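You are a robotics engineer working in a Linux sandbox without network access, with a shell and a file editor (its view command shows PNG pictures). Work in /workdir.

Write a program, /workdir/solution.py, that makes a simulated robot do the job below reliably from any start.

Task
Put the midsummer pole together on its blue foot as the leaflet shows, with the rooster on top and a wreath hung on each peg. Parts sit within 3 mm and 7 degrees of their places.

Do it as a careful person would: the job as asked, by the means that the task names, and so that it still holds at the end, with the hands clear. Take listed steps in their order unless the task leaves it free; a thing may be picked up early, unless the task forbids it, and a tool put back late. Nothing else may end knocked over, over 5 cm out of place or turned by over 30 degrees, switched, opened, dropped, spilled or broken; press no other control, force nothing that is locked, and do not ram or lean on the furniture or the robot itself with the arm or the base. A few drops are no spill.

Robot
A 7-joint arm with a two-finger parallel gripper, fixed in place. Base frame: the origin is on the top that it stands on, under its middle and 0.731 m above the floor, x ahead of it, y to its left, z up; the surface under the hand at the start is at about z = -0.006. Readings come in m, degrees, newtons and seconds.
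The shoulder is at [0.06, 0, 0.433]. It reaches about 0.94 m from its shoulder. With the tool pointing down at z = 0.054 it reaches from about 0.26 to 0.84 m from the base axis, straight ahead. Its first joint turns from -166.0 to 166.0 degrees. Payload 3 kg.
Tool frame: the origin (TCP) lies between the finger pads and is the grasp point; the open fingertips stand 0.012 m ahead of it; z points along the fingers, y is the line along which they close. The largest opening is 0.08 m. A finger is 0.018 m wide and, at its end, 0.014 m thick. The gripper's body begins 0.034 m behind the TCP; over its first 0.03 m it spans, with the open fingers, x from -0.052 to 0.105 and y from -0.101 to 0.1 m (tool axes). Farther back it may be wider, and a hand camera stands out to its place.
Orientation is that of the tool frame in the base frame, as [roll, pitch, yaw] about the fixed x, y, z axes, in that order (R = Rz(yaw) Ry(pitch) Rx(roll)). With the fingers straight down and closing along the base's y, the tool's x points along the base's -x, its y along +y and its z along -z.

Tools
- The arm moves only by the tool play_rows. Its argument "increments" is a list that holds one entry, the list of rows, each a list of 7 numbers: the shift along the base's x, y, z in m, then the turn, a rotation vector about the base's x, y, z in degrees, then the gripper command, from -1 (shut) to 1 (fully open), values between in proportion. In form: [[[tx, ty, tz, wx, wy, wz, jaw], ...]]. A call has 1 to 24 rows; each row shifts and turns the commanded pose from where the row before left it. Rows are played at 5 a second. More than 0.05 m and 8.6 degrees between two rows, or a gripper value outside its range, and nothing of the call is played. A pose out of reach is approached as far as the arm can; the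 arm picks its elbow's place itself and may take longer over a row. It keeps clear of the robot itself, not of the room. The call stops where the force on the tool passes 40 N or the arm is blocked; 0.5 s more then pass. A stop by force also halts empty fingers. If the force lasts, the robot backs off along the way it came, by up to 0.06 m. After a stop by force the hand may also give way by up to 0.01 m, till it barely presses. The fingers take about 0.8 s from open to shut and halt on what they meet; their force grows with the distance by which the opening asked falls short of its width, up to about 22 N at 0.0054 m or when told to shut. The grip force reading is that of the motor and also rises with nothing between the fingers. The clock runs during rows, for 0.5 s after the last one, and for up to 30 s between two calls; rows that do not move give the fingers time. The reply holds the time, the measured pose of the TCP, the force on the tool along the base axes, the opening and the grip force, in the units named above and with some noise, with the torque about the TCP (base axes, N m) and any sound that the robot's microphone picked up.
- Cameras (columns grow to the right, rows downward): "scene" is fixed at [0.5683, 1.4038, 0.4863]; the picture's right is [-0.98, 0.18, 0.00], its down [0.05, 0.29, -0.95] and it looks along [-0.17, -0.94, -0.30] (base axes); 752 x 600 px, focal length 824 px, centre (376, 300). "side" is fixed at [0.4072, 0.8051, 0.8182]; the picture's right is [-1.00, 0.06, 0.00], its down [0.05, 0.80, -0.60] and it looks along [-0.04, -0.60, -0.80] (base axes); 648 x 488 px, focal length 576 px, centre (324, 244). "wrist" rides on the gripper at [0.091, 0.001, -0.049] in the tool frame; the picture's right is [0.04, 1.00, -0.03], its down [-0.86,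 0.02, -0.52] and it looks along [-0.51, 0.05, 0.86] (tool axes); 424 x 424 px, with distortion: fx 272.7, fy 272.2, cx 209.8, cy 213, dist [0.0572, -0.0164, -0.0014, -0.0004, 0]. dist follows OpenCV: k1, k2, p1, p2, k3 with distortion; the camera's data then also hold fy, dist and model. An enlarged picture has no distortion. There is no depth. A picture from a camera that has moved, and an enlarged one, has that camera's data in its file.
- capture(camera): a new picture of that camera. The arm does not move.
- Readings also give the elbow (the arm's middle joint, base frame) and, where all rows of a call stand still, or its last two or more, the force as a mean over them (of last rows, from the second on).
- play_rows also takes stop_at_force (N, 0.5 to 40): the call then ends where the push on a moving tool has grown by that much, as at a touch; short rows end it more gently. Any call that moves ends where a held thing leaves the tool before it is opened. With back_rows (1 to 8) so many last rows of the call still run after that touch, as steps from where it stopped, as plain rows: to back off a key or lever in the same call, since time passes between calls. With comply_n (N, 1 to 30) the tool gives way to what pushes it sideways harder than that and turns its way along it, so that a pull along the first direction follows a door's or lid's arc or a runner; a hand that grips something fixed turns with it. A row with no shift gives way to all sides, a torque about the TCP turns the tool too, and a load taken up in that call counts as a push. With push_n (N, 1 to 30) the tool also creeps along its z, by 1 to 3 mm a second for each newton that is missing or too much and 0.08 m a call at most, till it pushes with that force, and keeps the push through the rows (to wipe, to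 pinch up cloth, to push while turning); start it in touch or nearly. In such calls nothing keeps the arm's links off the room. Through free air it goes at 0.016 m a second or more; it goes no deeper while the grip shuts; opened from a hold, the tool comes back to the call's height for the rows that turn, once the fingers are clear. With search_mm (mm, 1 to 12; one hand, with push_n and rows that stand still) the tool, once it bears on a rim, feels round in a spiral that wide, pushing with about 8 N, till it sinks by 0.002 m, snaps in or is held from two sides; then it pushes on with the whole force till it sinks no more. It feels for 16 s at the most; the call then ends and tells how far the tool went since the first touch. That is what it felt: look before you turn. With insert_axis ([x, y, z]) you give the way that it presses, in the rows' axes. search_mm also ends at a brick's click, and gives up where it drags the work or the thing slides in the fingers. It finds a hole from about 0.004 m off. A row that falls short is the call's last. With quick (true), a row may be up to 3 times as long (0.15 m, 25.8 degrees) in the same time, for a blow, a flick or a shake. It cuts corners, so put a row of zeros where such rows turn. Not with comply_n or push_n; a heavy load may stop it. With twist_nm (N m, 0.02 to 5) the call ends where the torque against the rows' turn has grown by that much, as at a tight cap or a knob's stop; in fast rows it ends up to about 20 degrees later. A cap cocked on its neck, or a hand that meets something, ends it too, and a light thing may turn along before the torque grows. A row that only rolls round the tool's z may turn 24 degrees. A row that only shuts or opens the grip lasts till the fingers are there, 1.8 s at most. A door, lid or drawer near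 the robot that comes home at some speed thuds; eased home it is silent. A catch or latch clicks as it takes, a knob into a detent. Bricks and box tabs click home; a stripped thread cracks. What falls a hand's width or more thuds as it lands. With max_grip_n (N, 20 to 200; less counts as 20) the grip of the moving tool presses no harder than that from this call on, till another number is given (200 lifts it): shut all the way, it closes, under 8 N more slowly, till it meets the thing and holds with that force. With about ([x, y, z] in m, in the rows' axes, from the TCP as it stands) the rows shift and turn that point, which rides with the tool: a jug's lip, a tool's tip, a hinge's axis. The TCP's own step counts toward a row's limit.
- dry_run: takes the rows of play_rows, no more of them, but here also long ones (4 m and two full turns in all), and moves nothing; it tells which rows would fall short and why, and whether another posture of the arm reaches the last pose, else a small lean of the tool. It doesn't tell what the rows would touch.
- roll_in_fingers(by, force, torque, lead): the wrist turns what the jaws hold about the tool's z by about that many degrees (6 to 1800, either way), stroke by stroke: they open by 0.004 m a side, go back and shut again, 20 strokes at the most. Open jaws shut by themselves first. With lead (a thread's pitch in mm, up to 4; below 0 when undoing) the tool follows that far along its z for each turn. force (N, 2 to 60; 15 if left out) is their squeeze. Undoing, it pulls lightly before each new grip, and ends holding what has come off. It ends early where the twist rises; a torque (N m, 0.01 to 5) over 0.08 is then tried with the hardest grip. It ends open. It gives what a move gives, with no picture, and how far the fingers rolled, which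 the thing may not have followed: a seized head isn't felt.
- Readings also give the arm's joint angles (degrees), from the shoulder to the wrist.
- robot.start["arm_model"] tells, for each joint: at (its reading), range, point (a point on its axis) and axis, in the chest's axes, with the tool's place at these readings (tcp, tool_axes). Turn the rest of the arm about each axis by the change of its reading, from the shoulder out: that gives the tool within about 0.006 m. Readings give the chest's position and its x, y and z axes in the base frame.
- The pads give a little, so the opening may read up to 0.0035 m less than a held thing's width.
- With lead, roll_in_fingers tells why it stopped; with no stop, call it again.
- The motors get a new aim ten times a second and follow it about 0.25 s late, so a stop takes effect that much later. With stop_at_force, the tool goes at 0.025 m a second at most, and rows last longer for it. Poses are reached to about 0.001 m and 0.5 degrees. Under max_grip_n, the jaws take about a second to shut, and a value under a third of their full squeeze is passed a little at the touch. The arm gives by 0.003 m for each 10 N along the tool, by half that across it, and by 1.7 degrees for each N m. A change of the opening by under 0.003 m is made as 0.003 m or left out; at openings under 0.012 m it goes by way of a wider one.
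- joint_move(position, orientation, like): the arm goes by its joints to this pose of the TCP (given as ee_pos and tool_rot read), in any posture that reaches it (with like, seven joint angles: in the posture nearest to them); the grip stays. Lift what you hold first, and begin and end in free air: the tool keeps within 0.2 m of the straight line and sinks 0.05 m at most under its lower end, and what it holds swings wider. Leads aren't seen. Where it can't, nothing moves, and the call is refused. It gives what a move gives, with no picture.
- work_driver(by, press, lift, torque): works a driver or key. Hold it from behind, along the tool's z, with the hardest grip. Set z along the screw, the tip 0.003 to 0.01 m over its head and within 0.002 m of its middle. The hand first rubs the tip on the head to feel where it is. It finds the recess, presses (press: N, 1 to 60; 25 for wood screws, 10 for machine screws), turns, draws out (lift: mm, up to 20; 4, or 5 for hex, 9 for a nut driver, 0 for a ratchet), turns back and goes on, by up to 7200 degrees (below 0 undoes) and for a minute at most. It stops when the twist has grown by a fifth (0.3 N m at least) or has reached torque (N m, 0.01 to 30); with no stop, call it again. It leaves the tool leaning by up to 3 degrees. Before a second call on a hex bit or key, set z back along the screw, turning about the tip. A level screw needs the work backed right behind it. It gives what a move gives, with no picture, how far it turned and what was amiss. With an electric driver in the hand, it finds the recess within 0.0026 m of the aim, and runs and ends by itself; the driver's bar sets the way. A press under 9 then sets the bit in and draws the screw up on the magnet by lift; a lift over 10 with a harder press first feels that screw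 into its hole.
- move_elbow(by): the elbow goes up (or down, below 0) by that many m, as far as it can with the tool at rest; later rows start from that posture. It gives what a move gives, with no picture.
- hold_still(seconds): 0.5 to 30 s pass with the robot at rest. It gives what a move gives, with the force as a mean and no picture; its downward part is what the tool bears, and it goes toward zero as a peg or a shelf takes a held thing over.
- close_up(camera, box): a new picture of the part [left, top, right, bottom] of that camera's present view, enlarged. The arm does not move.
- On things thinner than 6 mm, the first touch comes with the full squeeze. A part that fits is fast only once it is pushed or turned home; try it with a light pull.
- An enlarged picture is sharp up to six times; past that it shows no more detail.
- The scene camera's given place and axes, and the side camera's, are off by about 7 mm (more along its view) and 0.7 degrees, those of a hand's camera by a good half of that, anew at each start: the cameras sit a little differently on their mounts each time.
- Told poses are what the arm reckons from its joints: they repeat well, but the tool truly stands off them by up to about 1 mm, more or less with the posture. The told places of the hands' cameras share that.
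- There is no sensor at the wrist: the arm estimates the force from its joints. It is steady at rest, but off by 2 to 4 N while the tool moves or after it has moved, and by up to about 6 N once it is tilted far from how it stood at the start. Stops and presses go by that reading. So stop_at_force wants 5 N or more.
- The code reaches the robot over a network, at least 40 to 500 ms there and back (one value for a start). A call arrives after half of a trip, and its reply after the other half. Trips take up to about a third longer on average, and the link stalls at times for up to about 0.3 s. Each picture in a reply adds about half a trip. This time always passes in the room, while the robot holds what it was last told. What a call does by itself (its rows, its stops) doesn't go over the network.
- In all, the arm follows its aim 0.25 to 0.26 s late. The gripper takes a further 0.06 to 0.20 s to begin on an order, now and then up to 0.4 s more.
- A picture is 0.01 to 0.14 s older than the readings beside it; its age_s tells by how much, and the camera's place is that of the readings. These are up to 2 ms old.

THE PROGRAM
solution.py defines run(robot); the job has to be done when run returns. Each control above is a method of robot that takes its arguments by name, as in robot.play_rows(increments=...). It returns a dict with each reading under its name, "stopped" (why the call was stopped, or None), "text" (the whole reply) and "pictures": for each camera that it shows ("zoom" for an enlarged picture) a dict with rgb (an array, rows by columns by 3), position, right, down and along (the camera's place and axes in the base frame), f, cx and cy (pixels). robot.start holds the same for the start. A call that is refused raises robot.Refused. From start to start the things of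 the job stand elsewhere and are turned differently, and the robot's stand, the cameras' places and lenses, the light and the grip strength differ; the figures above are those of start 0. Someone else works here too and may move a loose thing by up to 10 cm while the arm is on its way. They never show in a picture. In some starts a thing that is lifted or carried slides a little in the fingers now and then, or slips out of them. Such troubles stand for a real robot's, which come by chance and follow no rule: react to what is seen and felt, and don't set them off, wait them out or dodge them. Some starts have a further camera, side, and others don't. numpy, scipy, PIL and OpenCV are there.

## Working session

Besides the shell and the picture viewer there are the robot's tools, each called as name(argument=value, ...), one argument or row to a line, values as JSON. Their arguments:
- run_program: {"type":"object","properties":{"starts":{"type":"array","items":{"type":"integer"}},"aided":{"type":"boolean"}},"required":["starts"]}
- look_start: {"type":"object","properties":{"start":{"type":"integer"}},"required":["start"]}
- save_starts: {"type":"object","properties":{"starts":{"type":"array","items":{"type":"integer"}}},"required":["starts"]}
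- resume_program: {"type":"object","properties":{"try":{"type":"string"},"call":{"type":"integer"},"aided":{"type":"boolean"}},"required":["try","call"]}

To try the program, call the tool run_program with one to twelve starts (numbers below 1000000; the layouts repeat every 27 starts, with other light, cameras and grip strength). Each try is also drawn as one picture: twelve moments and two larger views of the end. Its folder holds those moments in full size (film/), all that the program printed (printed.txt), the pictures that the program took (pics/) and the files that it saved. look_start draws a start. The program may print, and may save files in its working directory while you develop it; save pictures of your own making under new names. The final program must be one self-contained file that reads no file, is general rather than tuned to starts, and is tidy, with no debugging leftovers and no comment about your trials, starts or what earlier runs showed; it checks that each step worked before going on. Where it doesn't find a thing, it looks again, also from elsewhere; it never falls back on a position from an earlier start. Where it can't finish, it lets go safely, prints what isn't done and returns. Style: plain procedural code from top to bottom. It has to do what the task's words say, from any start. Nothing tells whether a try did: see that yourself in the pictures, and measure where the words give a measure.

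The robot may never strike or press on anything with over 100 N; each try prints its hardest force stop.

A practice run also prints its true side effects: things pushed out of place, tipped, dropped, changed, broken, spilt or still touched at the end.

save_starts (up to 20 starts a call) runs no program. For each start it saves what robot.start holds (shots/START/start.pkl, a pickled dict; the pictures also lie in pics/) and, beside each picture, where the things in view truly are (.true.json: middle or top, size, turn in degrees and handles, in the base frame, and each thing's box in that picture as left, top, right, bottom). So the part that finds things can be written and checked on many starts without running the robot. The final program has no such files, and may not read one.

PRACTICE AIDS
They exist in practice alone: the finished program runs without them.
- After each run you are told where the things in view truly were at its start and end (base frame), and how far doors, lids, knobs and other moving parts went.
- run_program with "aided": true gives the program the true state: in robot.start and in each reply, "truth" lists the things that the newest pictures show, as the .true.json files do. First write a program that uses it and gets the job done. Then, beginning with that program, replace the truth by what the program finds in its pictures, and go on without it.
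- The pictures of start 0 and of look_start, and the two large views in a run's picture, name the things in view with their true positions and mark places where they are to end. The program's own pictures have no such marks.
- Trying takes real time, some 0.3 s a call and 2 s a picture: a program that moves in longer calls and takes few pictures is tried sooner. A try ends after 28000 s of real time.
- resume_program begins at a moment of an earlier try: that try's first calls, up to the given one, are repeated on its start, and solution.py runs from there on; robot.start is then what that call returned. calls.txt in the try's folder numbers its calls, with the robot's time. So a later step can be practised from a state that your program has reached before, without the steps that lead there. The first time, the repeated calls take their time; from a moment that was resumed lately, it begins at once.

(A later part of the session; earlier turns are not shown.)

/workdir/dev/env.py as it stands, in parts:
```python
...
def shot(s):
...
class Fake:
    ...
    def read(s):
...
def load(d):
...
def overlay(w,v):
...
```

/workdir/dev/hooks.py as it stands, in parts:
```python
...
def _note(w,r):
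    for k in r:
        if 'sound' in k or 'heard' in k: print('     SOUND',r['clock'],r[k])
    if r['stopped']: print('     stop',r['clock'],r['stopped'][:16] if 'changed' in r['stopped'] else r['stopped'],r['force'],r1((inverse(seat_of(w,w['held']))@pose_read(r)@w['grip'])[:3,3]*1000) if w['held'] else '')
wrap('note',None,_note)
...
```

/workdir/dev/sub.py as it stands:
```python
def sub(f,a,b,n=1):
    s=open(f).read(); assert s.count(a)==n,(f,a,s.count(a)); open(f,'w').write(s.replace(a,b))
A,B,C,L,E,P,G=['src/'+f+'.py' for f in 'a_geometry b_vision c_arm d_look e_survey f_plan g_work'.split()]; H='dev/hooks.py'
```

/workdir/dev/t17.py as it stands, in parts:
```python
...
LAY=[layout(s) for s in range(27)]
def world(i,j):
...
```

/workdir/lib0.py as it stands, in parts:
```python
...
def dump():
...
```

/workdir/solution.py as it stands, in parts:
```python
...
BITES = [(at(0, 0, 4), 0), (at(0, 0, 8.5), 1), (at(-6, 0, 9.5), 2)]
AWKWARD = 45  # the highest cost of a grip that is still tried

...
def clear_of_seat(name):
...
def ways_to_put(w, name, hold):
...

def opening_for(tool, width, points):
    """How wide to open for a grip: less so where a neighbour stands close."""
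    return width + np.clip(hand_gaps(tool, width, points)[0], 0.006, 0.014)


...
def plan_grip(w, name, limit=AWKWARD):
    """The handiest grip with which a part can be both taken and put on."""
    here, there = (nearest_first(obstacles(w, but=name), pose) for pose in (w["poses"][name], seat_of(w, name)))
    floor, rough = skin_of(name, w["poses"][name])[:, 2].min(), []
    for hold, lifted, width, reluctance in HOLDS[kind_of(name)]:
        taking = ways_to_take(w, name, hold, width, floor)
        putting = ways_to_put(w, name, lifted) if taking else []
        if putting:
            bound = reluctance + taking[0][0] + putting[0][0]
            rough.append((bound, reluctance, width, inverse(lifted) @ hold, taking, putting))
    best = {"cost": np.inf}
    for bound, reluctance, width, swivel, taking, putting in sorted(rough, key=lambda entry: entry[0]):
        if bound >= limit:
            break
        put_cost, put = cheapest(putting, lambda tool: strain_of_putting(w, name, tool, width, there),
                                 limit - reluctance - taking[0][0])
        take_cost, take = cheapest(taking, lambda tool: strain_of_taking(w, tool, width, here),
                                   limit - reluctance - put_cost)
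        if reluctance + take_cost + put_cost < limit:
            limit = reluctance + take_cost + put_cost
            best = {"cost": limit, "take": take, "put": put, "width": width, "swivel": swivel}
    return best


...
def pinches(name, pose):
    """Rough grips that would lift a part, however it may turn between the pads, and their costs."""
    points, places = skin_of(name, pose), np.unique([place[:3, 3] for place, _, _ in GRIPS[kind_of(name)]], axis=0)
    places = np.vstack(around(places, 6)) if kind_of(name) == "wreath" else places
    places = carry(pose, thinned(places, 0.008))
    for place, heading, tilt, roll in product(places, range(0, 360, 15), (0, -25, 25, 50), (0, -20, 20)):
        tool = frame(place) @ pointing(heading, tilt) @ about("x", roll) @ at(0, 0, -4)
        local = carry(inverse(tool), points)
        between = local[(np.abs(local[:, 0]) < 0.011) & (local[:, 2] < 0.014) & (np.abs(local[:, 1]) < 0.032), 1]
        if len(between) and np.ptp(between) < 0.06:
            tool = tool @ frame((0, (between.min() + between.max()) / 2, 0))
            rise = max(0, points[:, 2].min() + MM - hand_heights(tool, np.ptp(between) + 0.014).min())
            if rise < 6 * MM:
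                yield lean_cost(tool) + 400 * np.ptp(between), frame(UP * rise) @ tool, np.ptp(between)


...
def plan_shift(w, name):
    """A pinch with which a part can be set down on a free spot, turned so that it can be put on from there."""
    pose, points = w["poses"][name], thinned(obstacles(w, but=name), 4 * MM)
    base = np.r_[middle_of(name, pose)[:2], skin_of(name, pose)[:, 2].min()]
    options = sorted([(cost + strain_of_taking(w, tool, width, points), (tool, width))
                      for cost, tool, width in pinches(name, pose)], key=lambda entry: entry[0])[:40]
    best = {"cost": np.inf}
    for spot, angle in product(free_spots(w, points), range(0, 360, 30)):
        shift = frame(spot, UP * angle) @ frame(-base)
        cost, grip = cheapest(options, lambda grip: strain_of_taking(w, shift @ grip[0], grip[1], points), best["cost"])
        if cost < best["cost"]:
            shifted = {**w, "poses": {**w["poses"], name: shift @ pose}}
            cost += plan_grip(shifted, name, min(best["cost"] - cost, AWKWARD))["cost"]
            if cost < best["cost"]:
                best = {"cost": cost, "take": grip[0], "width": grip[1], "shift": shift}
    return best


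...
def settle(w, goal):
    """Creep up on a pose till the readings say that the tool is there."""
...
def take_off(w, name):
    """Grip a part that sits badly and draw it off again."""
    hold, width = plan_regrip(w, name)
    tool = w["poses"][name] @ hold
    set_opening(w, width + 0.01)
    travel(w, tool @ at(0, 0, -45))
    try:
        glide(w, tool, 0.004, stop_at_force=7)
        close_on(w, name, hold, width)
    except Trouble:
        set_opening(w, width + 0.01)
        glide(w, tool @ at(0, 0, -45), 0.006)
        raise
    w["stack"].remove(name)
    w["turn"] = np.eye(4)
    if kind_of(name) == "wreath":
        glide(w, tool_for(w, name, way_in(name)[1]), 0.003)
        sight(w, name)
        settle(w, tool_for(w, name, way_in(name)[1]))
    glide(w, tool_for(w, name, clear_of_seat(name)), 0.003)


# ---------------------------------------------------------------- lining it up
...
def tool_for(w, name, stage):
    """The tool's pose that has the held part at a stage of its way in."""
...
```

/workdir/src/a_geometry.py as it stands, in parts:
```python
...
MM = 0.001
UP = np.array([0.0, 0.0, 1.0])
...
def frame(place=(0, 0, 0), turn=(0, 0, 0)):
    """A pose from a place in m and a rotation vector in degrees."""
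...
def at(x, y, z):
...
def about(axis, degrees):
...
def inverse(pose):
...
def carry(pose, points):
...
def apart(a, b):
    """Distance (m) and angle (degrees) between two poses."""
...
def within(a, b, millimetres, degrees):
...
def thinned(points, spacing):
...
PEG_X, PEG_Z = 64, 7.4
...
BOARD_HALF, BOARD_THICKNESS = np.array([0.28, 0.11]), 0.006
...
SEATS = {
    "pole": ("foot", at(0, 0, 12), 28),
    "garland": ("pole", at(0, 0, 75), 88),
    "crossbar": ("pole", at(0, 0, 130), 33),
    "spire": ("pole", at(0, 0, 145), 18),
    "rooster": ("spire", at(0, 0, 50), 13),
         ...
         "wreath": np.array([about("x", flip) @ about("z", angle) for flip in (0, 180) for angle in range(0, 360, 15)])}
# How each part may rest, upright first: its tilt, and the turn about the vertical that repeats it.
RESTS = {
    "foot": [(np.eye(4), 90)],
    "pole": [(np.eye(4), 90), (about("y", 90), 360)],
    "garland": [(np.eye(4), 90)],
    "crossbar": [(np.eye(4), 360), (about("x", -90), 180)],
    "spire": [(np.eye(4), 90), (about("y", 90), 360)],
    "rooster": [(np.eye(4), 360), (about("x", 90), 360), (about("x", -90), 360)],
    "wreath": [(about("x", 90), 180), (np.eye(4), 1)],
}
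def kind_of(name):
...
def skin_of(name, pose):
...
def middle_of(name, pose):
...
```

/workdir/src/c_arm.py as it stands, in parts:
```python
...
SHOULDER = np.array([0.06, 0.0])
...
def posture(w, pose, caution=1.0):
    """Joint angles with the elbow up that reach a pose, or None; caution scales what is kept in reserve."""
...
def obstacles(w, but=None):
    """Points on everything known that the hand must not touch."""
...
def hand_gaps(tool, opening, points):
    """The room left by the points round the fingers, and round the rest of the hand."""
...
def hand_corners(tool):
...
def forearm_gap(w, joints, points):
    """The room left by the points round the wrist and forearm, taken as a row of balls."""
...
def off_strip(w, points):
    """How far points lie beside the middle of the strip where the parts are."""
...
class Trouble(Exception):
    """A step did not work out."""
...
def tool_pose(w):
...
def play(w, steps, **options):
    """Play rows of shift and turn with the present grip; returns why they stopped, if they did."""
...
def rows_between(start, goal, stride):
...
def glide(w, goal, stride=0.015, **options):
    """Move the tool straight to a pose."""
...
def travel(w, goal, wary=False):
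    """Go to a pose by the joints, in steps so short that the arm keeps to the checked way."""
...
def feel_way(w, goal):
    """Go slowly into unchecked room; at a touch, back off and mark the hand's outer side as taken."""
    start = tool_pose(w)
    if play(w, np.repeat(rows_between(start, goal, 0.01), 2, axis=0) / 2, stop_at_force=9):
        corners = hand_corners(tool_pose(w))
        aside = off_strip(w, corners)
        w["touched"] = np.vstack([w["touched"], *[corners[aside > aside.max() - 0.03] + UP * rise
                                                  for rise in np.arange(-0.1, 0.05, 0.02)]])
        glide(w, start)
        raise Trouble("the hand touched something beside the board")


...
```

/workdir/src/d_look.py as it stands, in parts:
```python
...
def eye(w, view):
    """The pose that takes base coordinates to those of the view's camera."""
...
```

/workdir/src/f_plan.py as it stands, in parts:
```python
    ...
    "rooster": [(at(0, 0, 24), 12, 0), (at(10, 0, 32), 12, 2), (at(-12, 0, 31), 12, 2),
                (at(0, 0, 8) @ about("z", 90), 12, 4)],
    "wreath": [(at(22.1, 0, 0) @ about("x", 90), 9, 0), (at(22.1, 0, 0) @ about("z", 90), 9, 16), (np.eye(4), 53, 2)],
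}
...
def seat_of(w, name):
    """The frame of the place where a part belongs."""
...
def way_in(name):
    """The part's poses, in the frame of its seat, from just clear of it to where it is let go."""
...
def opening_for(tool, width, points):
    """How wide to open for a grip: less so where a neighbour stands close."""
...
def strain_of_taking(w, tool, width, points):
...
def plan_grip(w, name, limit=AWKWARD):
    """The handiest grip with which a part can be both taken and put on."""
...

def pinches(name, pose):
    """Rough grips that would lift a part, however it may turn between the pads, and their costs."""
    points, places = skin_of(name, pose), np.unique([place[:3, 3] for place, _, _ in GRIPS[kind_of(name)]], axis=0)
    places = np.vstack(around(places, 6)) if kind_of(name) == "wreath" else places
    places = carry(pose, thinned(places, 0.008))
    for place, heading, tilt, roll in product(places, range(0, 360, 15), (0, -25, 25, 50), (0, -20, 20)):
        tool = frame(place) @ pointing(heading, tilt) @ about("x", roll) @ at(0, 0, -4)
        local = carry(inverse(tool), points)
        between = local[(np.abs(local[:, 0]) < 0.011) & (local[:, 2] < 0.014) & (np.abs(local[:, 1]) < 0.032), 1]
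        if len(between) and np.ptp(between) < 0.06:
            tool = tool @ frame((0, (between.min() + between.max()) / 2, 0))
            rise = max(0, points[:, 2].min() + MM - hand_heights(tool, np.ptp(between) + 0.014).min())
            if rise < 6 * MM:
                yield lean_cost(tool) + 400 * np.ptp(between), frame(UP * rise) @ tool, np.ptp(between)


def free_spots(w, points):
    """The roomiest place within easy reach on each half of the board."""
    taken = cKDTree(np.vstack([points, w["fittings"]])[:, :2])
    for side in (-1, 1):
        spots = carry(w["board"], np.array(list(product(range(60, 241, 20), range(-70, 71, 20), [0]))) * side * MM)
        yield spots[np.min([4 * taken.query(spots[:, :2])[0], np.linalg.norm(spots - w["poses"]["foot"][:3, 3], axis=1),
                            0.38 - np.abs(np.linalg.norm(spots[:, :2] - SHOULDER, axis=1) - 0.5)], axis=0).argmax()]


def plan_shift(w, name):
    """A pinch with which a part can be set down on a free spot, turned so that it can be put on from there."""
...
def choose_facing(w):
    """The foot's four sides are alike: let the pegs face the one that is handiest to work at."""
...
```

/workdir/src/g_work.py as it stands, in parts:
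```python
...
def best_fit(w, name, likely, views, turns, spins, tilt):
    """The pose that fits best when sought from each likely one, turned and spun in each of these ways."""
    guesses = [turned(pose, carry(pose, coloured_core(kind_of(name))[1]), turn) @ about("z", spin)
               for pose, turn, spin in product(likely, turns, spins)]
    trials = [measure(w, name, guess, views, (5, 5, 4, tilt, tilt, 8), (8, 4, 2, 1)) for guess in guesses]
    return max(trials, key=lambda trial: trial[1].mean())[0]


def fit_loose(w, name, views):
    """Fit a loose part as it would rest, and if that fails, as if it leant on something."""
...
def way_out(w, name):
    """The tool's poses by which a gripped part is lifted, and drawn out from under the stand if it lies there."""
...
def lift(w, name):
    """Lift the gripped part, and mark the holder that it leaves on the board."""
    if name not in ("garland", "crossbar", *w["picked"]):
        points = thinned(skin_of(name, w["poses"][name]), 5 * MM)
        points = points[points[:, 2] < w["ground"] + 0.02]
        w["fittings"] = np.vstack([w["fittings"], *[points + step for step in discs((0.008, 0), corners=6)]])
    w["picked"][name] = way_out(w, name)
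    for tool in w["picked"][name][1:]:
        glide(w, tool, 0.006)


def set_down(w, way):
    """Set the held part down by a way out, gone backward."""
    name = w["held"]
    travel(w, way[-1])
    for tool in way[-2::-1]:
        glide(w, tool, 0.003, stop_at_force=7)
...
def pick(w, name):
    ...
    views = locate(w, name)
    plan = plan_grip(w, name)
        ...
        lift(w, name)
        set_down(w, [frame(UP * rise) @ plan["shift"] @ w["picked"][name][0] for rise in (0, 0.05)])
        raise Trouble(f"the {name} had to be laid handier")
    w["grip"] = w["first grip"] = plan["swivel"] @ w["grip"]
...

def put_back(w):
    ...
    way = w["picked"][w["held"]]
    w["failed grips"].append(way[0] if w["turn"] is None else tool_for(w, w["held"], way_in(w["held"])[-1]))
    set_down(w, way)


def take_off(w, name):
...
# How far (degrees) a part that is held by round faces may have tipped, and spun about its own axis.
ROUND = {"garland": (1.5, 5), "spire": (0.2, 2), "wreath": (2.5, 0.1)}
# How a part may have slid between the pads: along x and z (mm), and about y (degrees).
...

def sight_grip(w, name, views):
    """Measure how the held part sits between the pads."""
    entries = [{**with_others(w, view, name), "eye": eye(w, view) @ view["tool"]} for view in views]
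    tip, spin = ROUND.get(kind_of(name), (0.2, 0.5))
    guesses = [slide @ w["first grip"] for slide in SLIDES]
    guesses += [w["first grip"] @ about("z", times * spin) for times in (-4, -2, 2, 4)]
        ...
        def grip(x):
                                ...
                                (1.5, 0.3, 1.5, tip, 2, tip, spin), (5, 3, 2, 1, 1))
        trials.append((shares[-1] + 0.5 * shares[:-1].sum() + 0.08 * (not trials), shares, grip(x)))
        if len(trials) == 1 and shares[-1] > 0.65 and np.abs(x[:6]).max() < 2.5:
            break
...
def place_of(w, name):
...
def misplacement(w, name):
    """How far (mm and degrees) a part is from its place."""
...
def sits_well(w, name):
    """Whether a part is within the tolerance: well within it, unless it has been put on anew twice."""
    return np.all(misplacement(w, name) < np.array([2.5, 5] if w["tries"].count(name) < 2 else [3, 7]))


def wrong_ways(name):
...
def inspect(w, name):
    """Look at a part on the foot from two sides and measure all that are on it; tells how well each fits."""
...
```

```bash
cd /workdir && for d in runs/019* runs/02[0-3]*; do grep -q "is put together" $d/out.txt && grep "true: .*po\[" $d/out.txt | tail -1 | sed 's/  */ /g; s/\[ /[/g; s/ga\[[^]]*\][-0-9]*//; s/sp\[[^]]*\][-0-9]*//; s/po\[[^]]*\][-0-9]*//; s/true://'; done; cat > dev/t13.py <<'EOF'
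exec(open('dev/env.py').read())
for d in ['024_start2700','024_start2705','024_start2701']:
    log,ev=load(d)
    for i,(fn,w,a,tr) in enumerate(ev):
        if fn=='inspect' and 'wreath' in a[0]:
            vs=[dict(v) for v in log if v['clock']>=w['reading']['clock'] and 'inspect' in v['tag']][:4]
            go_and_face=set_opening=lambda *a:None; take_view=lambda *a:vs.pop(0)
            inspect(w,a[0]); n=a[0]
            print(d[-4:],n[:3],((inverse(seat_of(w,n))@w['poses'][n])[:3,3]*1000).round(1),((inverse(w['poses']['foot'])@w['poses'][n])[:3,3]*1000).round(1))
EOF
python3 - < dev/t13.py
```

```text
    cr[0 1 142]0  ro[1 0 207]1 fi[64 -19 135]179 se[-65 -19 134]0
    cr[-1 -1 142]0  ro[1 -1 207]0 fi[-64 -19 134]175 se[64 -19 134]-178
    cr[-1 -1 142]0  ro[-1 0 207]1 fi[-65 -19 134]-1 se[63 -20 135]0
    cr[1 0 142]0  ro[2 0 207]0 fi[-62 -21 135]-178 se[65 -18 134]2
    cr[1 -1 142]0  ro[2 -1 207]0 fi[65 -20 134]-179 se[-64 -19 134]-178
    cr[0 0 141]0  ro[1 -1 207]0 fi[64 -20 134]4 se[-64 -18 134]177
    cr[0 0 142]0  ro[1 0 207]0 fi[-63 -18 135]1 se[64 -18 135]-2
    cr[-1 0 143]0  ro[1 0 207]-1 fi[-64 -19 134]0 se[64 -18 135]-178
    cr[1 0 141]0  ro[2 0 207]0 fi[64 -20 134]-179 se[-64 -20 134]6
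    cr[0 0 142]0  ro[0 0 207]0 fi[64 -19 135]0 se[-64 -18 135]178
    cr[0 0 142]0  ro[1 -1 207]0 fi[64 -19 134]0 se[-64 -20 134]-177
    cr[0 0 142]0  ro[1 -1 207]-2 fi[-64 -18 134]178 se[64 -18 134]0
    cr[0 0 142]0  ro[0 1 207]0 fi[-65 -18 134]-1 se[64 -18 135]-1
    cr[0 -1 141]0  ro[1 -1 207]-2 fi[-64 -20 134]-178 se[65 -19 134]179
    cr[-1 -1 143]0  ro[-1 -2 207]-5 fi[63 -20 135]1 se[-66 -19 134]178
    cr[0 -1 141]4  ro[0 -1 207]3 fi[-63 -24 134]5 se[66 -14 134]5
    cr[0 -2 141]0  ro[-1 -3 207]0 fi[63 -21 134]1 se[-64 -20 134]0
    cr[-1 0 142]0  ro[0 -2 207]0 fi[64 -20 135]-1 se[-65 -20 134]179
    cr[-1 0 142]0  ro[0 0 207]1 fi[-65 -18 134]-1 se[65 -19 134]0
    cr[-1 0 142]0  ro[0 -1 207]0 fi[64 -18 134]-179 se[-64 -20 134]-179
    cr[0 0 141]0  ro[1 0 207]0 fi[65 -18 134]-178 se[-63 -17 134]-179
2700 fir [-2.3 -0.9  0.8] [-67.9 -20.5 127.7]
2700 fir [-1.3 -1.6  0.5] [-68.6 -20.9 126. ]
2700 sec [0.5 0.2 1. ] [ 65.  -19.1 133.4]
2700 sec [ 1.  -0.4  0.9] [ 65.5 -19.3 133. ]
2700 fir [-0.2 -1.8  1. ] [-63.4 -21.3 133.9]
2705 fir [-1.3  0.5  0.1] [-65.5 -20.  132.8]
2705 sec [ 1.4 -2.6  1. ] [ 65.2 -22.  133.9]
2705 sec [ 1.2 -1.1  1.3] [ 65.1 -20.  134.1]
2701 fir [-2.2  0.   0.9] [-68.6 -19.1 128. ]
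2701 sec [-0.1  0.2  0.8] [ 65.2 -19.7 133.6]
2701 sec [-0.2 -0.   0.8] [ 64.8 -17.5 133.2]
```

```bash
cd /workdir && cat > dev/t13.py <<'EOF'
exec(open('dev/env.py').read())
log,ev=load('024_start2700'); ims=[]
for i in (57,92,96):
    fn,w,a,tr=ev[i]; print(fn,a)
    for j in a[1]: ims.append(cv2.resize(overlay(w,log[j]),(500,440)))
cv2.imwrite('v/a.jpg',np.vstack([np.hstack(ims[0::2][:3]),np.hstack(ims[1::2][:3])])[...,::-1])
EOF
python3 - < dev/t13.py
```

```text
sight_grip ['first wreath', [91, 92]]
sight_grip ['second wreath', [129, 130]]
sight_grip ['second wreath', [131, 132]]
```

View /workdir/v/a.jpg

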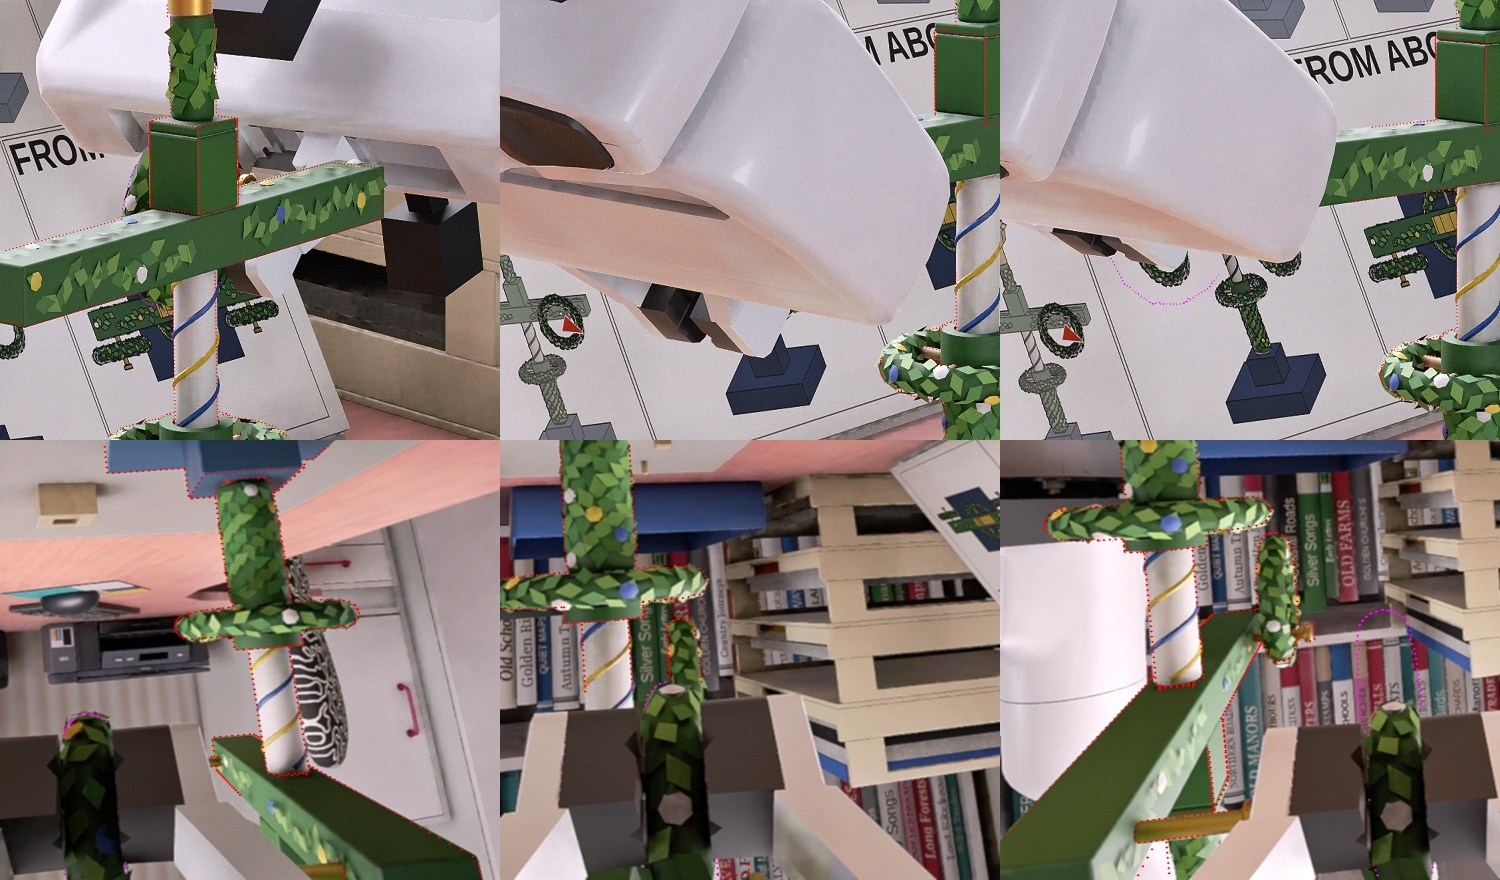

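```bash
cd /workdir && cat > dev/t20.py <<'EOF'
exec(open('dev/env.py').read())
import re
_fo=fit_outline; FO=[]
def fit_outline(*a):
    r=_fo(*a); FO.append(r); return r
for d in sorted(glob.glob('runs/02[0-4]*')):
    ids=[int(m.group(1)) for m in re.finditer(r' e(\d+) grip \[[^]]*\] \[[^]]*\] 31 ',open(d+'/out.txt').read())]
    if not ids: continue
    log,ev=load(d[5:])
    for i in ids:
        fn,w,a,tr=ev[i]; FO.clear(); g0=w['first grip']
        if a[0]=='rooster' and '023_start9' in d: continue
        try: sight_grip(w,a[0],[log[j] for j in a[1]])
        except Trouble: pass
        if w['first grip'] is g0: continue
        b=max(FO,key=lambda r:r[1][-1]+0.5*r[1][:-1].sum())
        print(d[5:8],d[14:],i,a[0][:3],FO[0][1],b[1],'%.0f/%.0f'%(apart(g0,w['grip'])[0]*1000,apart(g0,w['grip'])[1]))
EOF
python3 - < dev/t20.py
```

```text
020 15 44 roo [0.73 0.56] [0.72 0.76] 2/3
020 16 7 pol [0.41 0.6 ] [0.68 0.81] 3/3
020 16 37 spi [0.71 0.59] [0.54 0.78] 1/0
020 16 79 sec [0.46 0.66] [0.57 0.7 ] 2/12
020 19 49 fir [0.41 0.36] [0.31 0.56] 7/6
020 19 55 fir [0.42 0.39] [0.44 0.58] 5/9
020 20 15 gar [0.39 0.14] [0.72 0.66] 8/7
021 21 17 gar [0.69 0.66] [0.73 0.74] 4/19
021 25 51 fir [0.7  0.52] [0.72 0.61] 3/10
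022 3 57 roo [0.4  0.43] [0.28 0.63] 5/2
023 9 22 gar [0.66 0.59] [0.65 0.68] 6/20
024 2700 57 fir [0.57 0.43] [0.6  0.53] 3/10
024 2700 68 fir [0.75 0.44] [0.72 0.58] 3/9
024 2700 74 fir [0.54 0.5 ] [0.54 0.61] 1/2
024 2700 92 sec [0.  0.4] [0.   0.66] 17/13
024 2700 94 sec [0.   0.61] [0.   0.72] 5/11
024 2701 45 spi [0.29 0.38] [0.71 0.75] 12/2
024 2704 10 pol [0.26 0.59] [0.74 0.84] 15/6
```

```bash
cd /workdir && python3 - <<'EOF'
exec(open('dev/sub.py').read())
sub(A,'''    "rooster": [(np.eye(4), 360), (about("x", 90), 360), (about("x", -90), 360)],
''','''    "rooster": [(about(*tilt), 360) for tilt in (("x", 0), ("x", 90), ("x", -90), ("y", -63), ("y", 71), ("y", 187))],
''')
sub(P,'''                (at(0, 0, 8) @ about("z", 90), 12, 4)],
''','''                (at(0, 0, 7) @ about("z", 90), 12, 8), (at(-0.6, 0, 31) @ about("y", -7) @ about("z", 90), 37.5, 8)],
''')
sub(G,'''    w["picked"][name] = way_out(w, name)
    for tool in w["picked"][name][1:]:
        glide(w, tool, 0.006)


def set_down(w, way):
    """Set the held part down by a way out, gone backward."""
    name = w["held"]
    travel(w, way[-1])
    for tool''','''    way = w["picked"][name] = way_out(w, name)
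    if glide(w, way[1], 0.004, stop_at_force=7):
        set_down(w, way[:2])
        raise Trouble(f"the {name} stuck when it was lifted")
    for tool in way[2:]:
        glide(w, tool, 0.006)


def set_down(w, way):
    """Set the held part down from the end of a way out, gone backward."""
    name = w["held"]
    for tool''')
sub(G,'''        set_down(w, [frame(UP * rise) @ plan["shift"] @ w["picked"][name][0] for rise in (0, 0.05)])
''','''        way = [frame(UP * rise) @ plan["shift"] @ w["picked"][name][0] for rise in (0, 0.05)]
        travel(w, way[-1])
        set_down(w, way)
''')
sub(G,'''way_in(w["held"])[-1]))
    set_down(w, way)
''','''way_in(w["held"])[-1]))
    travel(w, way[-1])
    set_down(w, way)
''')
sub(G,'''    return max(trials, key=lambda trial: trial[1].mean())[0]


def fit_loose''','''    desk = w["ground"] - BOARD_THICKNESS
    pose = max(trials, key=lambda trial: trial[1].mean() - 20 * max(0, desk - skin_of(name, trial[0])[:, 2].min()))[0]
    return pose @ CROSSBAR_FLIP if name == "crossbar" and pose[2, 2] < -0.3 else pose


def fit_loose''')
sub(A,'''# How each part may rest''','''CROSSBAR_FLIP = at(0, 0, 2 * PEG_Z) @ about("y", 180)  # it looks the same upside down
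# How each part may rest''')
sub(G,'''ROUND = {"garland": (1.5, 5), "spire": (0.2, 2), "wreath": (2.5, 0.1)}''','''ROUND = {"pole": (0.2, 2), "garland": (1.5, 5), "spire": (0.2, 2), "rooster": (2.5, 2), "wreath": (2.5, 0.1)}''')
sub(G,'''    tip, spin = ROUND.get(kind_of(name), (0.2, 0.5))
''','''    tip, spin = (0.2, 0.5) if held_by_flats(w) else ROUND[kind_of(name)]
''')
sub(G,'''def sight_grip(w, name, views):''','''def held_by_flats(w):
    flats = {"pole": w["held width"] < 0.01, "crossbar": True, "rooster": abs(w["grip"][1, 1]) > 0.9}
    return flats.get(w["held"], False)


def sight_grip(w, name, views):''')
sub(G,'''        trials.append((shares[-1] + 0.5 * shares[:-1].sum() + 0.08 * (not trials), shares, grip(x)))
''','''        edge_on = kind_of(name) == "wreath" and w["held width"] < 0.02 and not shares[:-1].any()
        head_start = 0 if trials else 0.3 if edge_on else 0.08
        trials.append((shares[-1] + 0.5 * shares[:-1].sum() + head_start, shares, grip(x)))
''')
sub(G,'''    """Whether a part is within the tolerance: well within it, unless it has been put on anew twice."""
''','''    """Whether a part is within the tolerance: well within it, unless it has been put on anew twice."""
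    if name == "first wreath" and "second wreath" not in w["stack"]:  # the pole leans till both hang
        return np.all(misplacement(w, name) < np.array([3.5, 6]))
''')
sub(C,'''    """Go slowly into unchecked room; at a touch, back off and mark the hand's outer side as taken."""
    start = tool_pose(w)
    if play(w, np.repeat(rows_between(start, goal, 0.01), 2, axis=0) / 2, stop_at_force=9):
        corners = hand_corners(tool_pose(w))
        aside = off_strip(w, corners)
        w["touched"] = np.vstack([w["touched"], *[corners[aside > aside.max() - 0.03] + UP * rise
                                                  for rise in np.arange(-0.1, 0.05, 0.02)]])
        glide(w, start)
        raise Trouble("the hand touched something beside the board")
''','''    """Go slowly into unchecked room; if stopped twice at one place, back off and mark that as taken."""
    start, stops = tool_pose(w), []
    while len(stops) < 2 or not within(*stops[-2:], 6, 3):
        if not play(w, np.repeat(rows_between(tool_pose(w), goal, 0.01), 2, axis=0) / 2, stop_at_force=9):
            return
        stops.append(tool_pose(w))
    corners = hand_corners(stops[-1])
    aside = off_strip(w, corners)
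    outermost = corners[aside > aside.max() - 0.03]
    w["touched"] = np.vstack([w["touched"], *[outermost + UP * rise for rise in np.arange(-0.1, 0.05, 0.02)]])
    glide(w, start)
    raise Trouble("the hand touched something beside the board")
''')
sub(H,"r['stopped'][:16]","r['stopped'][:18]")
EOF
cat dev/t18.py; sed -n 1,25p dev/t17.py
```

```text
exec(open('dev/t17.py').read())
ok=[s for s,l in enumerate(LAY) if l and len(l[1])==8]
def synth(k):
    rng=np.random.default_rng(k); i,j=rng.choice(ok,2)
    board=frame(np.r_[rng.uniform(-.015,.015,2),0])@LAY[i][0]@about('z',rng.uniform(-3,3))
    poses={n:board@inverse(LAY[j][0])@p for n,p in LAY[j][1].items()}
    for n in ('foot','rooster','spire','garland','pole'): poses[n]=poses[n]@about('z',rng.uniform(0,360))
    w=fake_world(i,poses); w['board']=board; w['strip']=carry(board,[(-0.27,0,0),(0.27,0,0)])[:,:2]
    return w,i,j
if 'KS' in globals():
  for k in KS:
    w,i,j=synth(k); t=time.process_time(); out=[]
    for n in SEATS:
        if n=='crossbar': choose_facing(w)
        c=plan_grip(w,n)['cost']; out.append('%s %.0f'%(n[:3],c))
        w['poses'][n]=place_of(w,n); w['stack'].append(n)
    print(k,i,j,' '.join(out),'cpu %.0f'%(time.process_time()-t),flush=True)
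exec(open('dev/env.py').read())
def layout(s):
    th={}
    for c in ('wrist','scene','side'):
        f=f'shots/{s}/pics/000_{c}.true.json'
        if os.path.exists(f):
            for t in json.load(open(f))['things']: th[(t['name'],tuple(np.round(t.get('centre',(0,0,0)),3)))]=t
    th=list(th.values()); b=[t for t in th if t["name"]=="midsummer pole board"]
    if not b: return None
    b=b[0]
    return frame(np.array(b['centre'])-UP*0.007)@about('z',b['yaw']),trueposes(th)
LAY=[layout(s) for s in range(27)]
def world(i,j):
    poses={n:LAY[i][0]@inverse(LAY[j][0])@p for n,p in LAY[j][1].items()}
    w=fake_world(i,poses); w['board']=LAY[i][0]; w['strip']=carry(w['board'],[(-0.27,0,0),(0.27,0,0)])[:,:2]
    return w
```

```bash
cd /workdir && python3 - <<'EOF'
exec(open('dev/sub.py').read())
sub(C,"    while len(stops) < 2 or not within(*stops[-2:], 6, 3):\n","    while len(stops) < 2 or (len(stops) < 6 and not within(*stops[-2:], 6, 3)):\n")
EOF
cat > dev/t21.py <<'EOF'
exec(open('dev/t17.py').read())
def fallen(w,n,rng):
    k=kind_of(n); pts=cKDTree(np.vstack([obstacles(w,but=n),w['fittings']]))
    while True:
        r=rng.integers(len(RESTS[k])) if k in('garland','crossbar','wreath') else rng.integers(1,min(5,len(RESTS[k])))
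        T=about('z',rng.uniform(0,360))@RESTS[k][r][0]
        p=middle_of(n,w['poses'][n]); p=p+(w['poses']['foot'][:3,3]-p)*rng.uniform(0,1)*(rng.random()<0.5)+rng.normal(0,0.035,3)
        T=frame(np.r_[(p-middle_of(n,T))[:2],w['ground']-skin_of(n,T)[:,2].min()])@T
        if pts.query(skin_of(n,T))[0].min()>0.0025 and np.abs(carry(inverse(w['poses']['foot']),middle_of(n,T))[:2]).max()>0.045: return T,r
def steps(s):
    w=world(s,s); w['picked']={}
    F=[]
    for n in w['poses']:
        if n not in('foot','garland','crossbar'):
            p=thinned(skin_of(n,w['poses'][n]),5*MM); p=p[p[:,2]<w['ground']+0.02]; F.append(p)
    w['fittings']=np.vstack(F)
    for n in SEATS:
        if n=='crossbar': choose_facing(w)
        yield w,n
        w['poses'][n]=place_of(w,n); w['stack'].append(n)
if 'SS' in globals():
  for s in SS:
    if not(LAY[s] and len(LAY[s][1])==8): continue
    rng=np.random.default_rng(s)
    for w,n in steps(s):
        for k in range(3 if n!='second wreath' else 0):
            T,r=fallen(w,n,rng); ww={**w,'poses':{**w['poses'],n:T}}
            c=plan_grip(ww,n)['cost']; c2=plan_shift(ww,n)['cost'] if c==np.inf else 0
            print(s,kind_of(n),r,'%.0f %.0f'%(c,c2),flush=True)
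            if c2==np.inf: pickle.dump((s,n,{k:v for k,v in ww.items() if k!='robot'}),open(f'dev/hard/{s}_{kind_of(n)}_{k}.pkl','wb'))
EOF
mkdir -p dev/hard; rm -f dev/hard/*; (echo "SS=range(0,27,2)"; cat dev/t21.py) | timeout 560 python3 - > dev/o1.txt 2>&1 & (echo "SS=range(1,27,2)"; cat dev/t21.py) | timeout 560 python3 - > dev/o2.txt 2>&1; wait
cat dev/o1.txt dev/o2.txt | awk '{k=$2" "$3; n[k]++; if($4=="inf"){s[k]++; if($5=="inf")f[k]++}} END{for(k in n)print k,n[k],"shift",s[k]+0,"none",f[k]+0}' | sort; ls dev/hard
```

```text
crossbar 0 25 shift 2 none 0
crossbar 1 17 shift 0 none 0
garland 0 42 shift 3 none 3
pole 1 42 shift 3 none 0
rooster 1 12 shift 10 none 4
rooster 2 5 shift 1 none 0
rooster 3 9 shift 1 none 0
rooster 4 11 shift 4 none 0
spire 1 40 shift 22 none 8
wreath 0 20 shift 0 none 0
wreath 1 16 shift 0 none 0
0_garland_1.pkl
11_garland_2.pkl
11_rooster_2.pkl
12_spire_0.pkl
12_spire_2.pkl
14_garland_1.pkl
15_spire_1.pkl
2_rooster_1.pkl
5_spire_0.pkl
5_spire_2.pkl
6_rooster_1.pkl
6_rooster_2.pkl
6_spire_2.pkl
7_spire_1.pkl
7_spire_2.pkl
```

```bash
cd /workdir && cat > dev/t22.py <<'EOF'
exec(open('dev/env.py').read())
for f in sorted(glob.glob('dev/hard/*.pkl')):
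    s,n,w=pickle.load(open(f,'rb')); w['robot']=Fake(shot(s)[0]); P=w['poses'][n]; m=middle_of(n,P)
    pts=thinned(obstacles(w,but=n),4*MM)
    ok=[c+strain_of_taking(w,t,wd,pts) for c,t,wd in pinches(n,P)]
    o=[]
    if np.isfinite(ok).any():
        base=np.r_[m[:2],w['ground']]
        for spot in free_spots(w,pts):
            o.append((round(float(np.linalg.norm(spot[:2]-SHOULDER)),2),round(float(min(plan_grip({**w,'poses':{**w['poses'],n:frame(spot,UP*a)@frame(-base)@P}},n,200)['cost'] for a in range(0,360,30))),0)))
    print(f[9:-4],'pinches',len(ok),np.isfinite(ok).sum(),'in foot',(carry(inverse(w['poses']['foot']),m)[:2]*1000).round(),'at',m[:2],'foot',w['poses']['foot'][:2,3],o)
EOF
python3 - < dev/t22.py
```

```text
0_garland_1 pinches 24 0 in foot [-77.  -6.] at [0.45 0.34] foot [0.42 0.27] []
11_garland_2 pinches 24 0 in foot [75.  1.] at [0.46 0.18] foot [0.39 0.15] []
11_rooster_2 pinches 360 0 in foot [-94.  -9.] at [0.47 0.19] foot [0.39 0.15] []
12_spire_0 pinches 192 0 in foot [-75.  -6.] at [ 0.52 -0.24] foot [ 0.46 -0.19] []
12_spire_2 pinches 192 0 in foot [-94. -10.] at [ 0.53 -0.25] foot [ 0.46 -0.19] []
14_garland_1 pinches 24 0 in foot [-261. -101.] at [ 0.18 -0.01] foot [ 0.38 -0.21] []
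15_spire_1 pinches 192 0 in foot [-96. -11.] at [ 0.51 -0.31] foot [ 0.43 -0.26] []
2_rooster_1 pinches 360 0 in foot [-68.  -6.] at [0.53 0.11] foot [0.46 0.09] []
5_spire_0 pinches 192 0 in foot [92. -1.] at [0.54 0.15] foot [0.45 0.13] []
5_spire_2 pinches 192 0 in foot [85. 21.] at [0.53 0.17] foot [0.45 0.13] []
6_rooster_1 pinches 360 34 in foot [-72. 195.] at [ 0.26 -0.02] foot [0.38 0.14] [(0.61, inf), (0.28, inf)]
6_rooster_2 pinches 360 24 in foot [-90. 230.] at [ 0.24 -0.06] foot [0.38 0.14] [(0.61, inf), (0.28, inf)]
6_spire_2 pinches 192 0 in foot [-46. 219.] at [ 0.22 -0.02] foot [0.38 0.14] []
7_spire_1 pinches 192 0 in foot [-155.  -24.] at [ 0.48 -0.35] foot [ 0.39 -0.22] []
7_spire_2 pinches 192 0 in foot [-101.   -8.] at [ 0.44 -0.3 ] foot [ 0.39 -0.22] []
```

```bash
cd /workdir && cat > dev/t22.py <<'EOF'
exec(open('dev/env.py').read())
import inspect as I, collections
src=open('src/f_plan.py').read(); src=src[src.index('def pinches'):src.index('def free_spots')]
exec(src.replace("(0, -25, 25, 50), (0, -20, 20)","range(-60,76,15), (0, -12,12,-24, 24)").replace("rise < 6","rise < 9"))
for f in sorted(glob.glob('dev/hard/*.pkl')):
    s,n,w=pickle.load(open(f,'rb')); w['robot']=Fake(shot(s)[0]); P=w['poses'][n]; m=middle_of(n,P)
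    pts=thinned(obstacles(w,but=n),4*MM); why=collections.Counter(); best=(np.inf,)
    for c,t,wd in pinches(n,P):
        op=opening_for(t,wd,pts); g=np.array([hand_gaps(frame(UP*r)@t,op,pts) for r in (0,.025,.05)]); q=posture(w,t)
        k='fing' if g[0,0]<.0008 else 'body' if g[0,1]<.003 else 'post' if q is None else 'arm' if forearm_gap(w,q,pts)<.004 else 'up' if g.min()<.003 else 'ok'
        why[k]+=1
        if k=='ok': best=min(best,(round(c+strain_of_taking(w,t,wd,pts),1),round(np.degrees(np.arcsin(t[2,0]))),round(np.degrees(np.arcsin(t[2,1])))))
    print(f[9:-4],dict(why),*best)
EOF
python3 - < dev/t22.py
```

```text
0_garland_1 {'fing': 91, 'ok': 3, 'arm': 1, 'body': 21, 'post': 3, 'up': 1} 22.6 -15 0
11_garland_2 {'ok': 3, 'arm': 3, 'body': 27, 'fing': 83, 'up': 3, 'post': 1} 23.3 -15 0
11_rooster_2 {'up': 7, 'body': 600, 'fing': 15} inf
12_spire_0 {'fing': 186, 'body': 255, 'up': 5} inf
12_spire_2 {'body': 442, 'post': 3, 'up': 1, 'fing': 1} inf
14_garland_1 {'fing': 45, 'body': 75} inf
15_spire_1 {'body': 203, 'post': 2, 'fing': 243, 'up': 2} inf
2_rooster_1 {'fing': 436, 'body': 186} inf
5_spire_0 {'fing': 97, 'body': 348, 'up': 2, 'post': 3} inf
5_spire_2 {'body': 331, 'post': 2, 'fing': 118} inf
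6_rooster_1 {'body': 507, 'ok': 78, 'up': 4, 'post': 32, 'fing': 3} 12.6 -15 0
6_rooster_2 {'ok': 55, 'body': 540, 'up': 3, 'post': 22} 19.2 30 0
6_spire_2 {'body': 209, 'post': 8, 'fing': 230, 'ok': 2} 15.7 -30 0
7_spire_1 {'fing': 326, 'body': 120, 'up': 1} inf
7_spire_2 {'fing': 143, 'body': 296, 'up': 8} inf
```

```bash
cd /workdir && python3 - <<'EOF'
exec(open('dev/sub.py').read())
sub(P,'''def opening_for(''','''def makeshift_puts(w, name, hold):
    """The rooster's pin is round: it can go on facing any way, and be turned with a second grip."""
    spins = range(30, 360, 30) if name == "rooster" else []
    return [(cost + 20, tool) for spin in spins for cost, tool in ways_to_put(w, name, about("z", spin) @ hold)]


def opening_for(''')
sub(P,'''        putting = ways_to_put(w, name, lifted) if taking else []
''','''        putting = ways_to_put(w, name, lifted) + makeshift_puts(w, name, lifted) if taking else []
''')
sub(P,"(0, -25, 25, 50), (0, -20, 20)","range(-30, 46, 15), (0, -15, 15)")
sub(P,"AWKWARD = 45","AWKWARD = 50")
sub(G,'''        settle(w, tool_for(w, name, way_in(name)[1]))
    glide(w, tool_for(w, name, clear_of_seat(name)), 0.003)
''','''        settle(w, tool_for(w, name, way_in(name)[1]))
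    shift = (seat_of(w, name) @ clear_of_seat(name) - tool_pose(w) @ w["grip"])[:3, 3]
    glide(w, frame(shift) @ tool_pose(w), 0.003)
''')
EOF
cat > dev/t22.py <<'EOF'
exec(open('dev/env.py').read())
for f in sorted(glob.glob('dev/hard/[06]_*.pkl')):
    s,n,w=pickle.load(open(f,'rb')); w['robot']=Fake(shot(s)[0]); t=time.time()
    print(f,plan_grip(w,n)['cost'],plan_shift(w,n)['cost'],round(time.time()-t))
for d,s in (('024_start2702',2),('024_start2703',3),('024_start2704',4),('023_start0',0)):
    log,ev=load(d)
    if s: fn,w,a,tr=[e for e in ev if e[0]=='fit_loose' and e[2][0]=='rooster'][1]
    else: fn,w,a,tr=[e for e in ev if e[0]=='refit' and e[2][0]=='rooster' and 'rooster' in e[1]['picked']][0]
    w['robot']=Fake(shot(s)[0]); t=time.time()
    P,sh=fit_loose(w,'rooster',[log[j] for j in a[-1]]); w['poses']['rooster']=P
    p=plan_grip(w,'rooster'); print(d,sh,P[2,:3],p['cost'],p.get('width'),p['cost']==np.inf and plan_shift(w,'rooster')['cost'],round(time.time()-t))
EOF
python3 - < dev/t22.py; cat src/*.py dev/hooks.py > solution.py
```

```text
dev/hard/0_garland_1.pkl inf inf 1
dev/hard/6_rooster_1.pkl 43.575329785884826 46.20438377698247 7
dev/hard/6_rooster_2.pkl inf inf 2
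dev/hard/6_spire_2.pkl inf inf 1
024_start2702 [0.7  0.67] [ 0.89 -0.01  0.45] 8.269542129809405 0.012 False 2
024_start2703 [0.68 0.71] [ 0.01 -1.   -0.02] inf None 44.01041825374898 11
024_start2704 [0.77 0.76] [ 0.89 -0.01  0.45] 8.24842036852046 0.012 False 7
023_start0 [0.65 0.73] [-0.74 -0.59  0.32] inf None inf 8
```

```bash
cd /workdir && python3 - <<'EOF'
exec(open('dev/sub.py').read())
sub(P,"rise < 6 * MM","rise < 8 * MM"); sub(P,"cost + 20, tool","cost + 15, tool")
sub(P,'''            cost += plan_grip(shifted, name, min(best["cost"] - cost, AWKWARD))["cost"]
''','''            cost += min(plan_grip(shifted, name, min(best["cost"] - cost, AWKWARD))["cost"], 2 * AWKWARD)
''')
EOF
python3 - < dev/t22.py; cat src/*.py dev/hooks.py > solution.py
```

```text
dev/hard/0_garland_1.pkl inf 35.391313591779706 12
dev/hard/6_rooster_1.pkl 38.575329785884826 41.20438377698247 8
dev/hard/6_rooster_2.pkl inf 47.79555837095004 7
dev/hard/6_spire_2.pkl inf 20.06210658409541 2
024_start2702 [0.7  0.67] [ 0.89 -0.01  0.45] 8.269542129809405 0.012 False 2
024_start2703 [0.68 0.71] [ 0.01 -1.   -0.02] inf None 39.01041825374898 11
024_start2704 [0.77 0.76] [ 0.89 -0.01  0.45] 8.24842036852046 0.012 False 7
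023_start0 [0.65 0.73] [-0.74 -0.59  0.32] inf None 113.4364481700363 8
```

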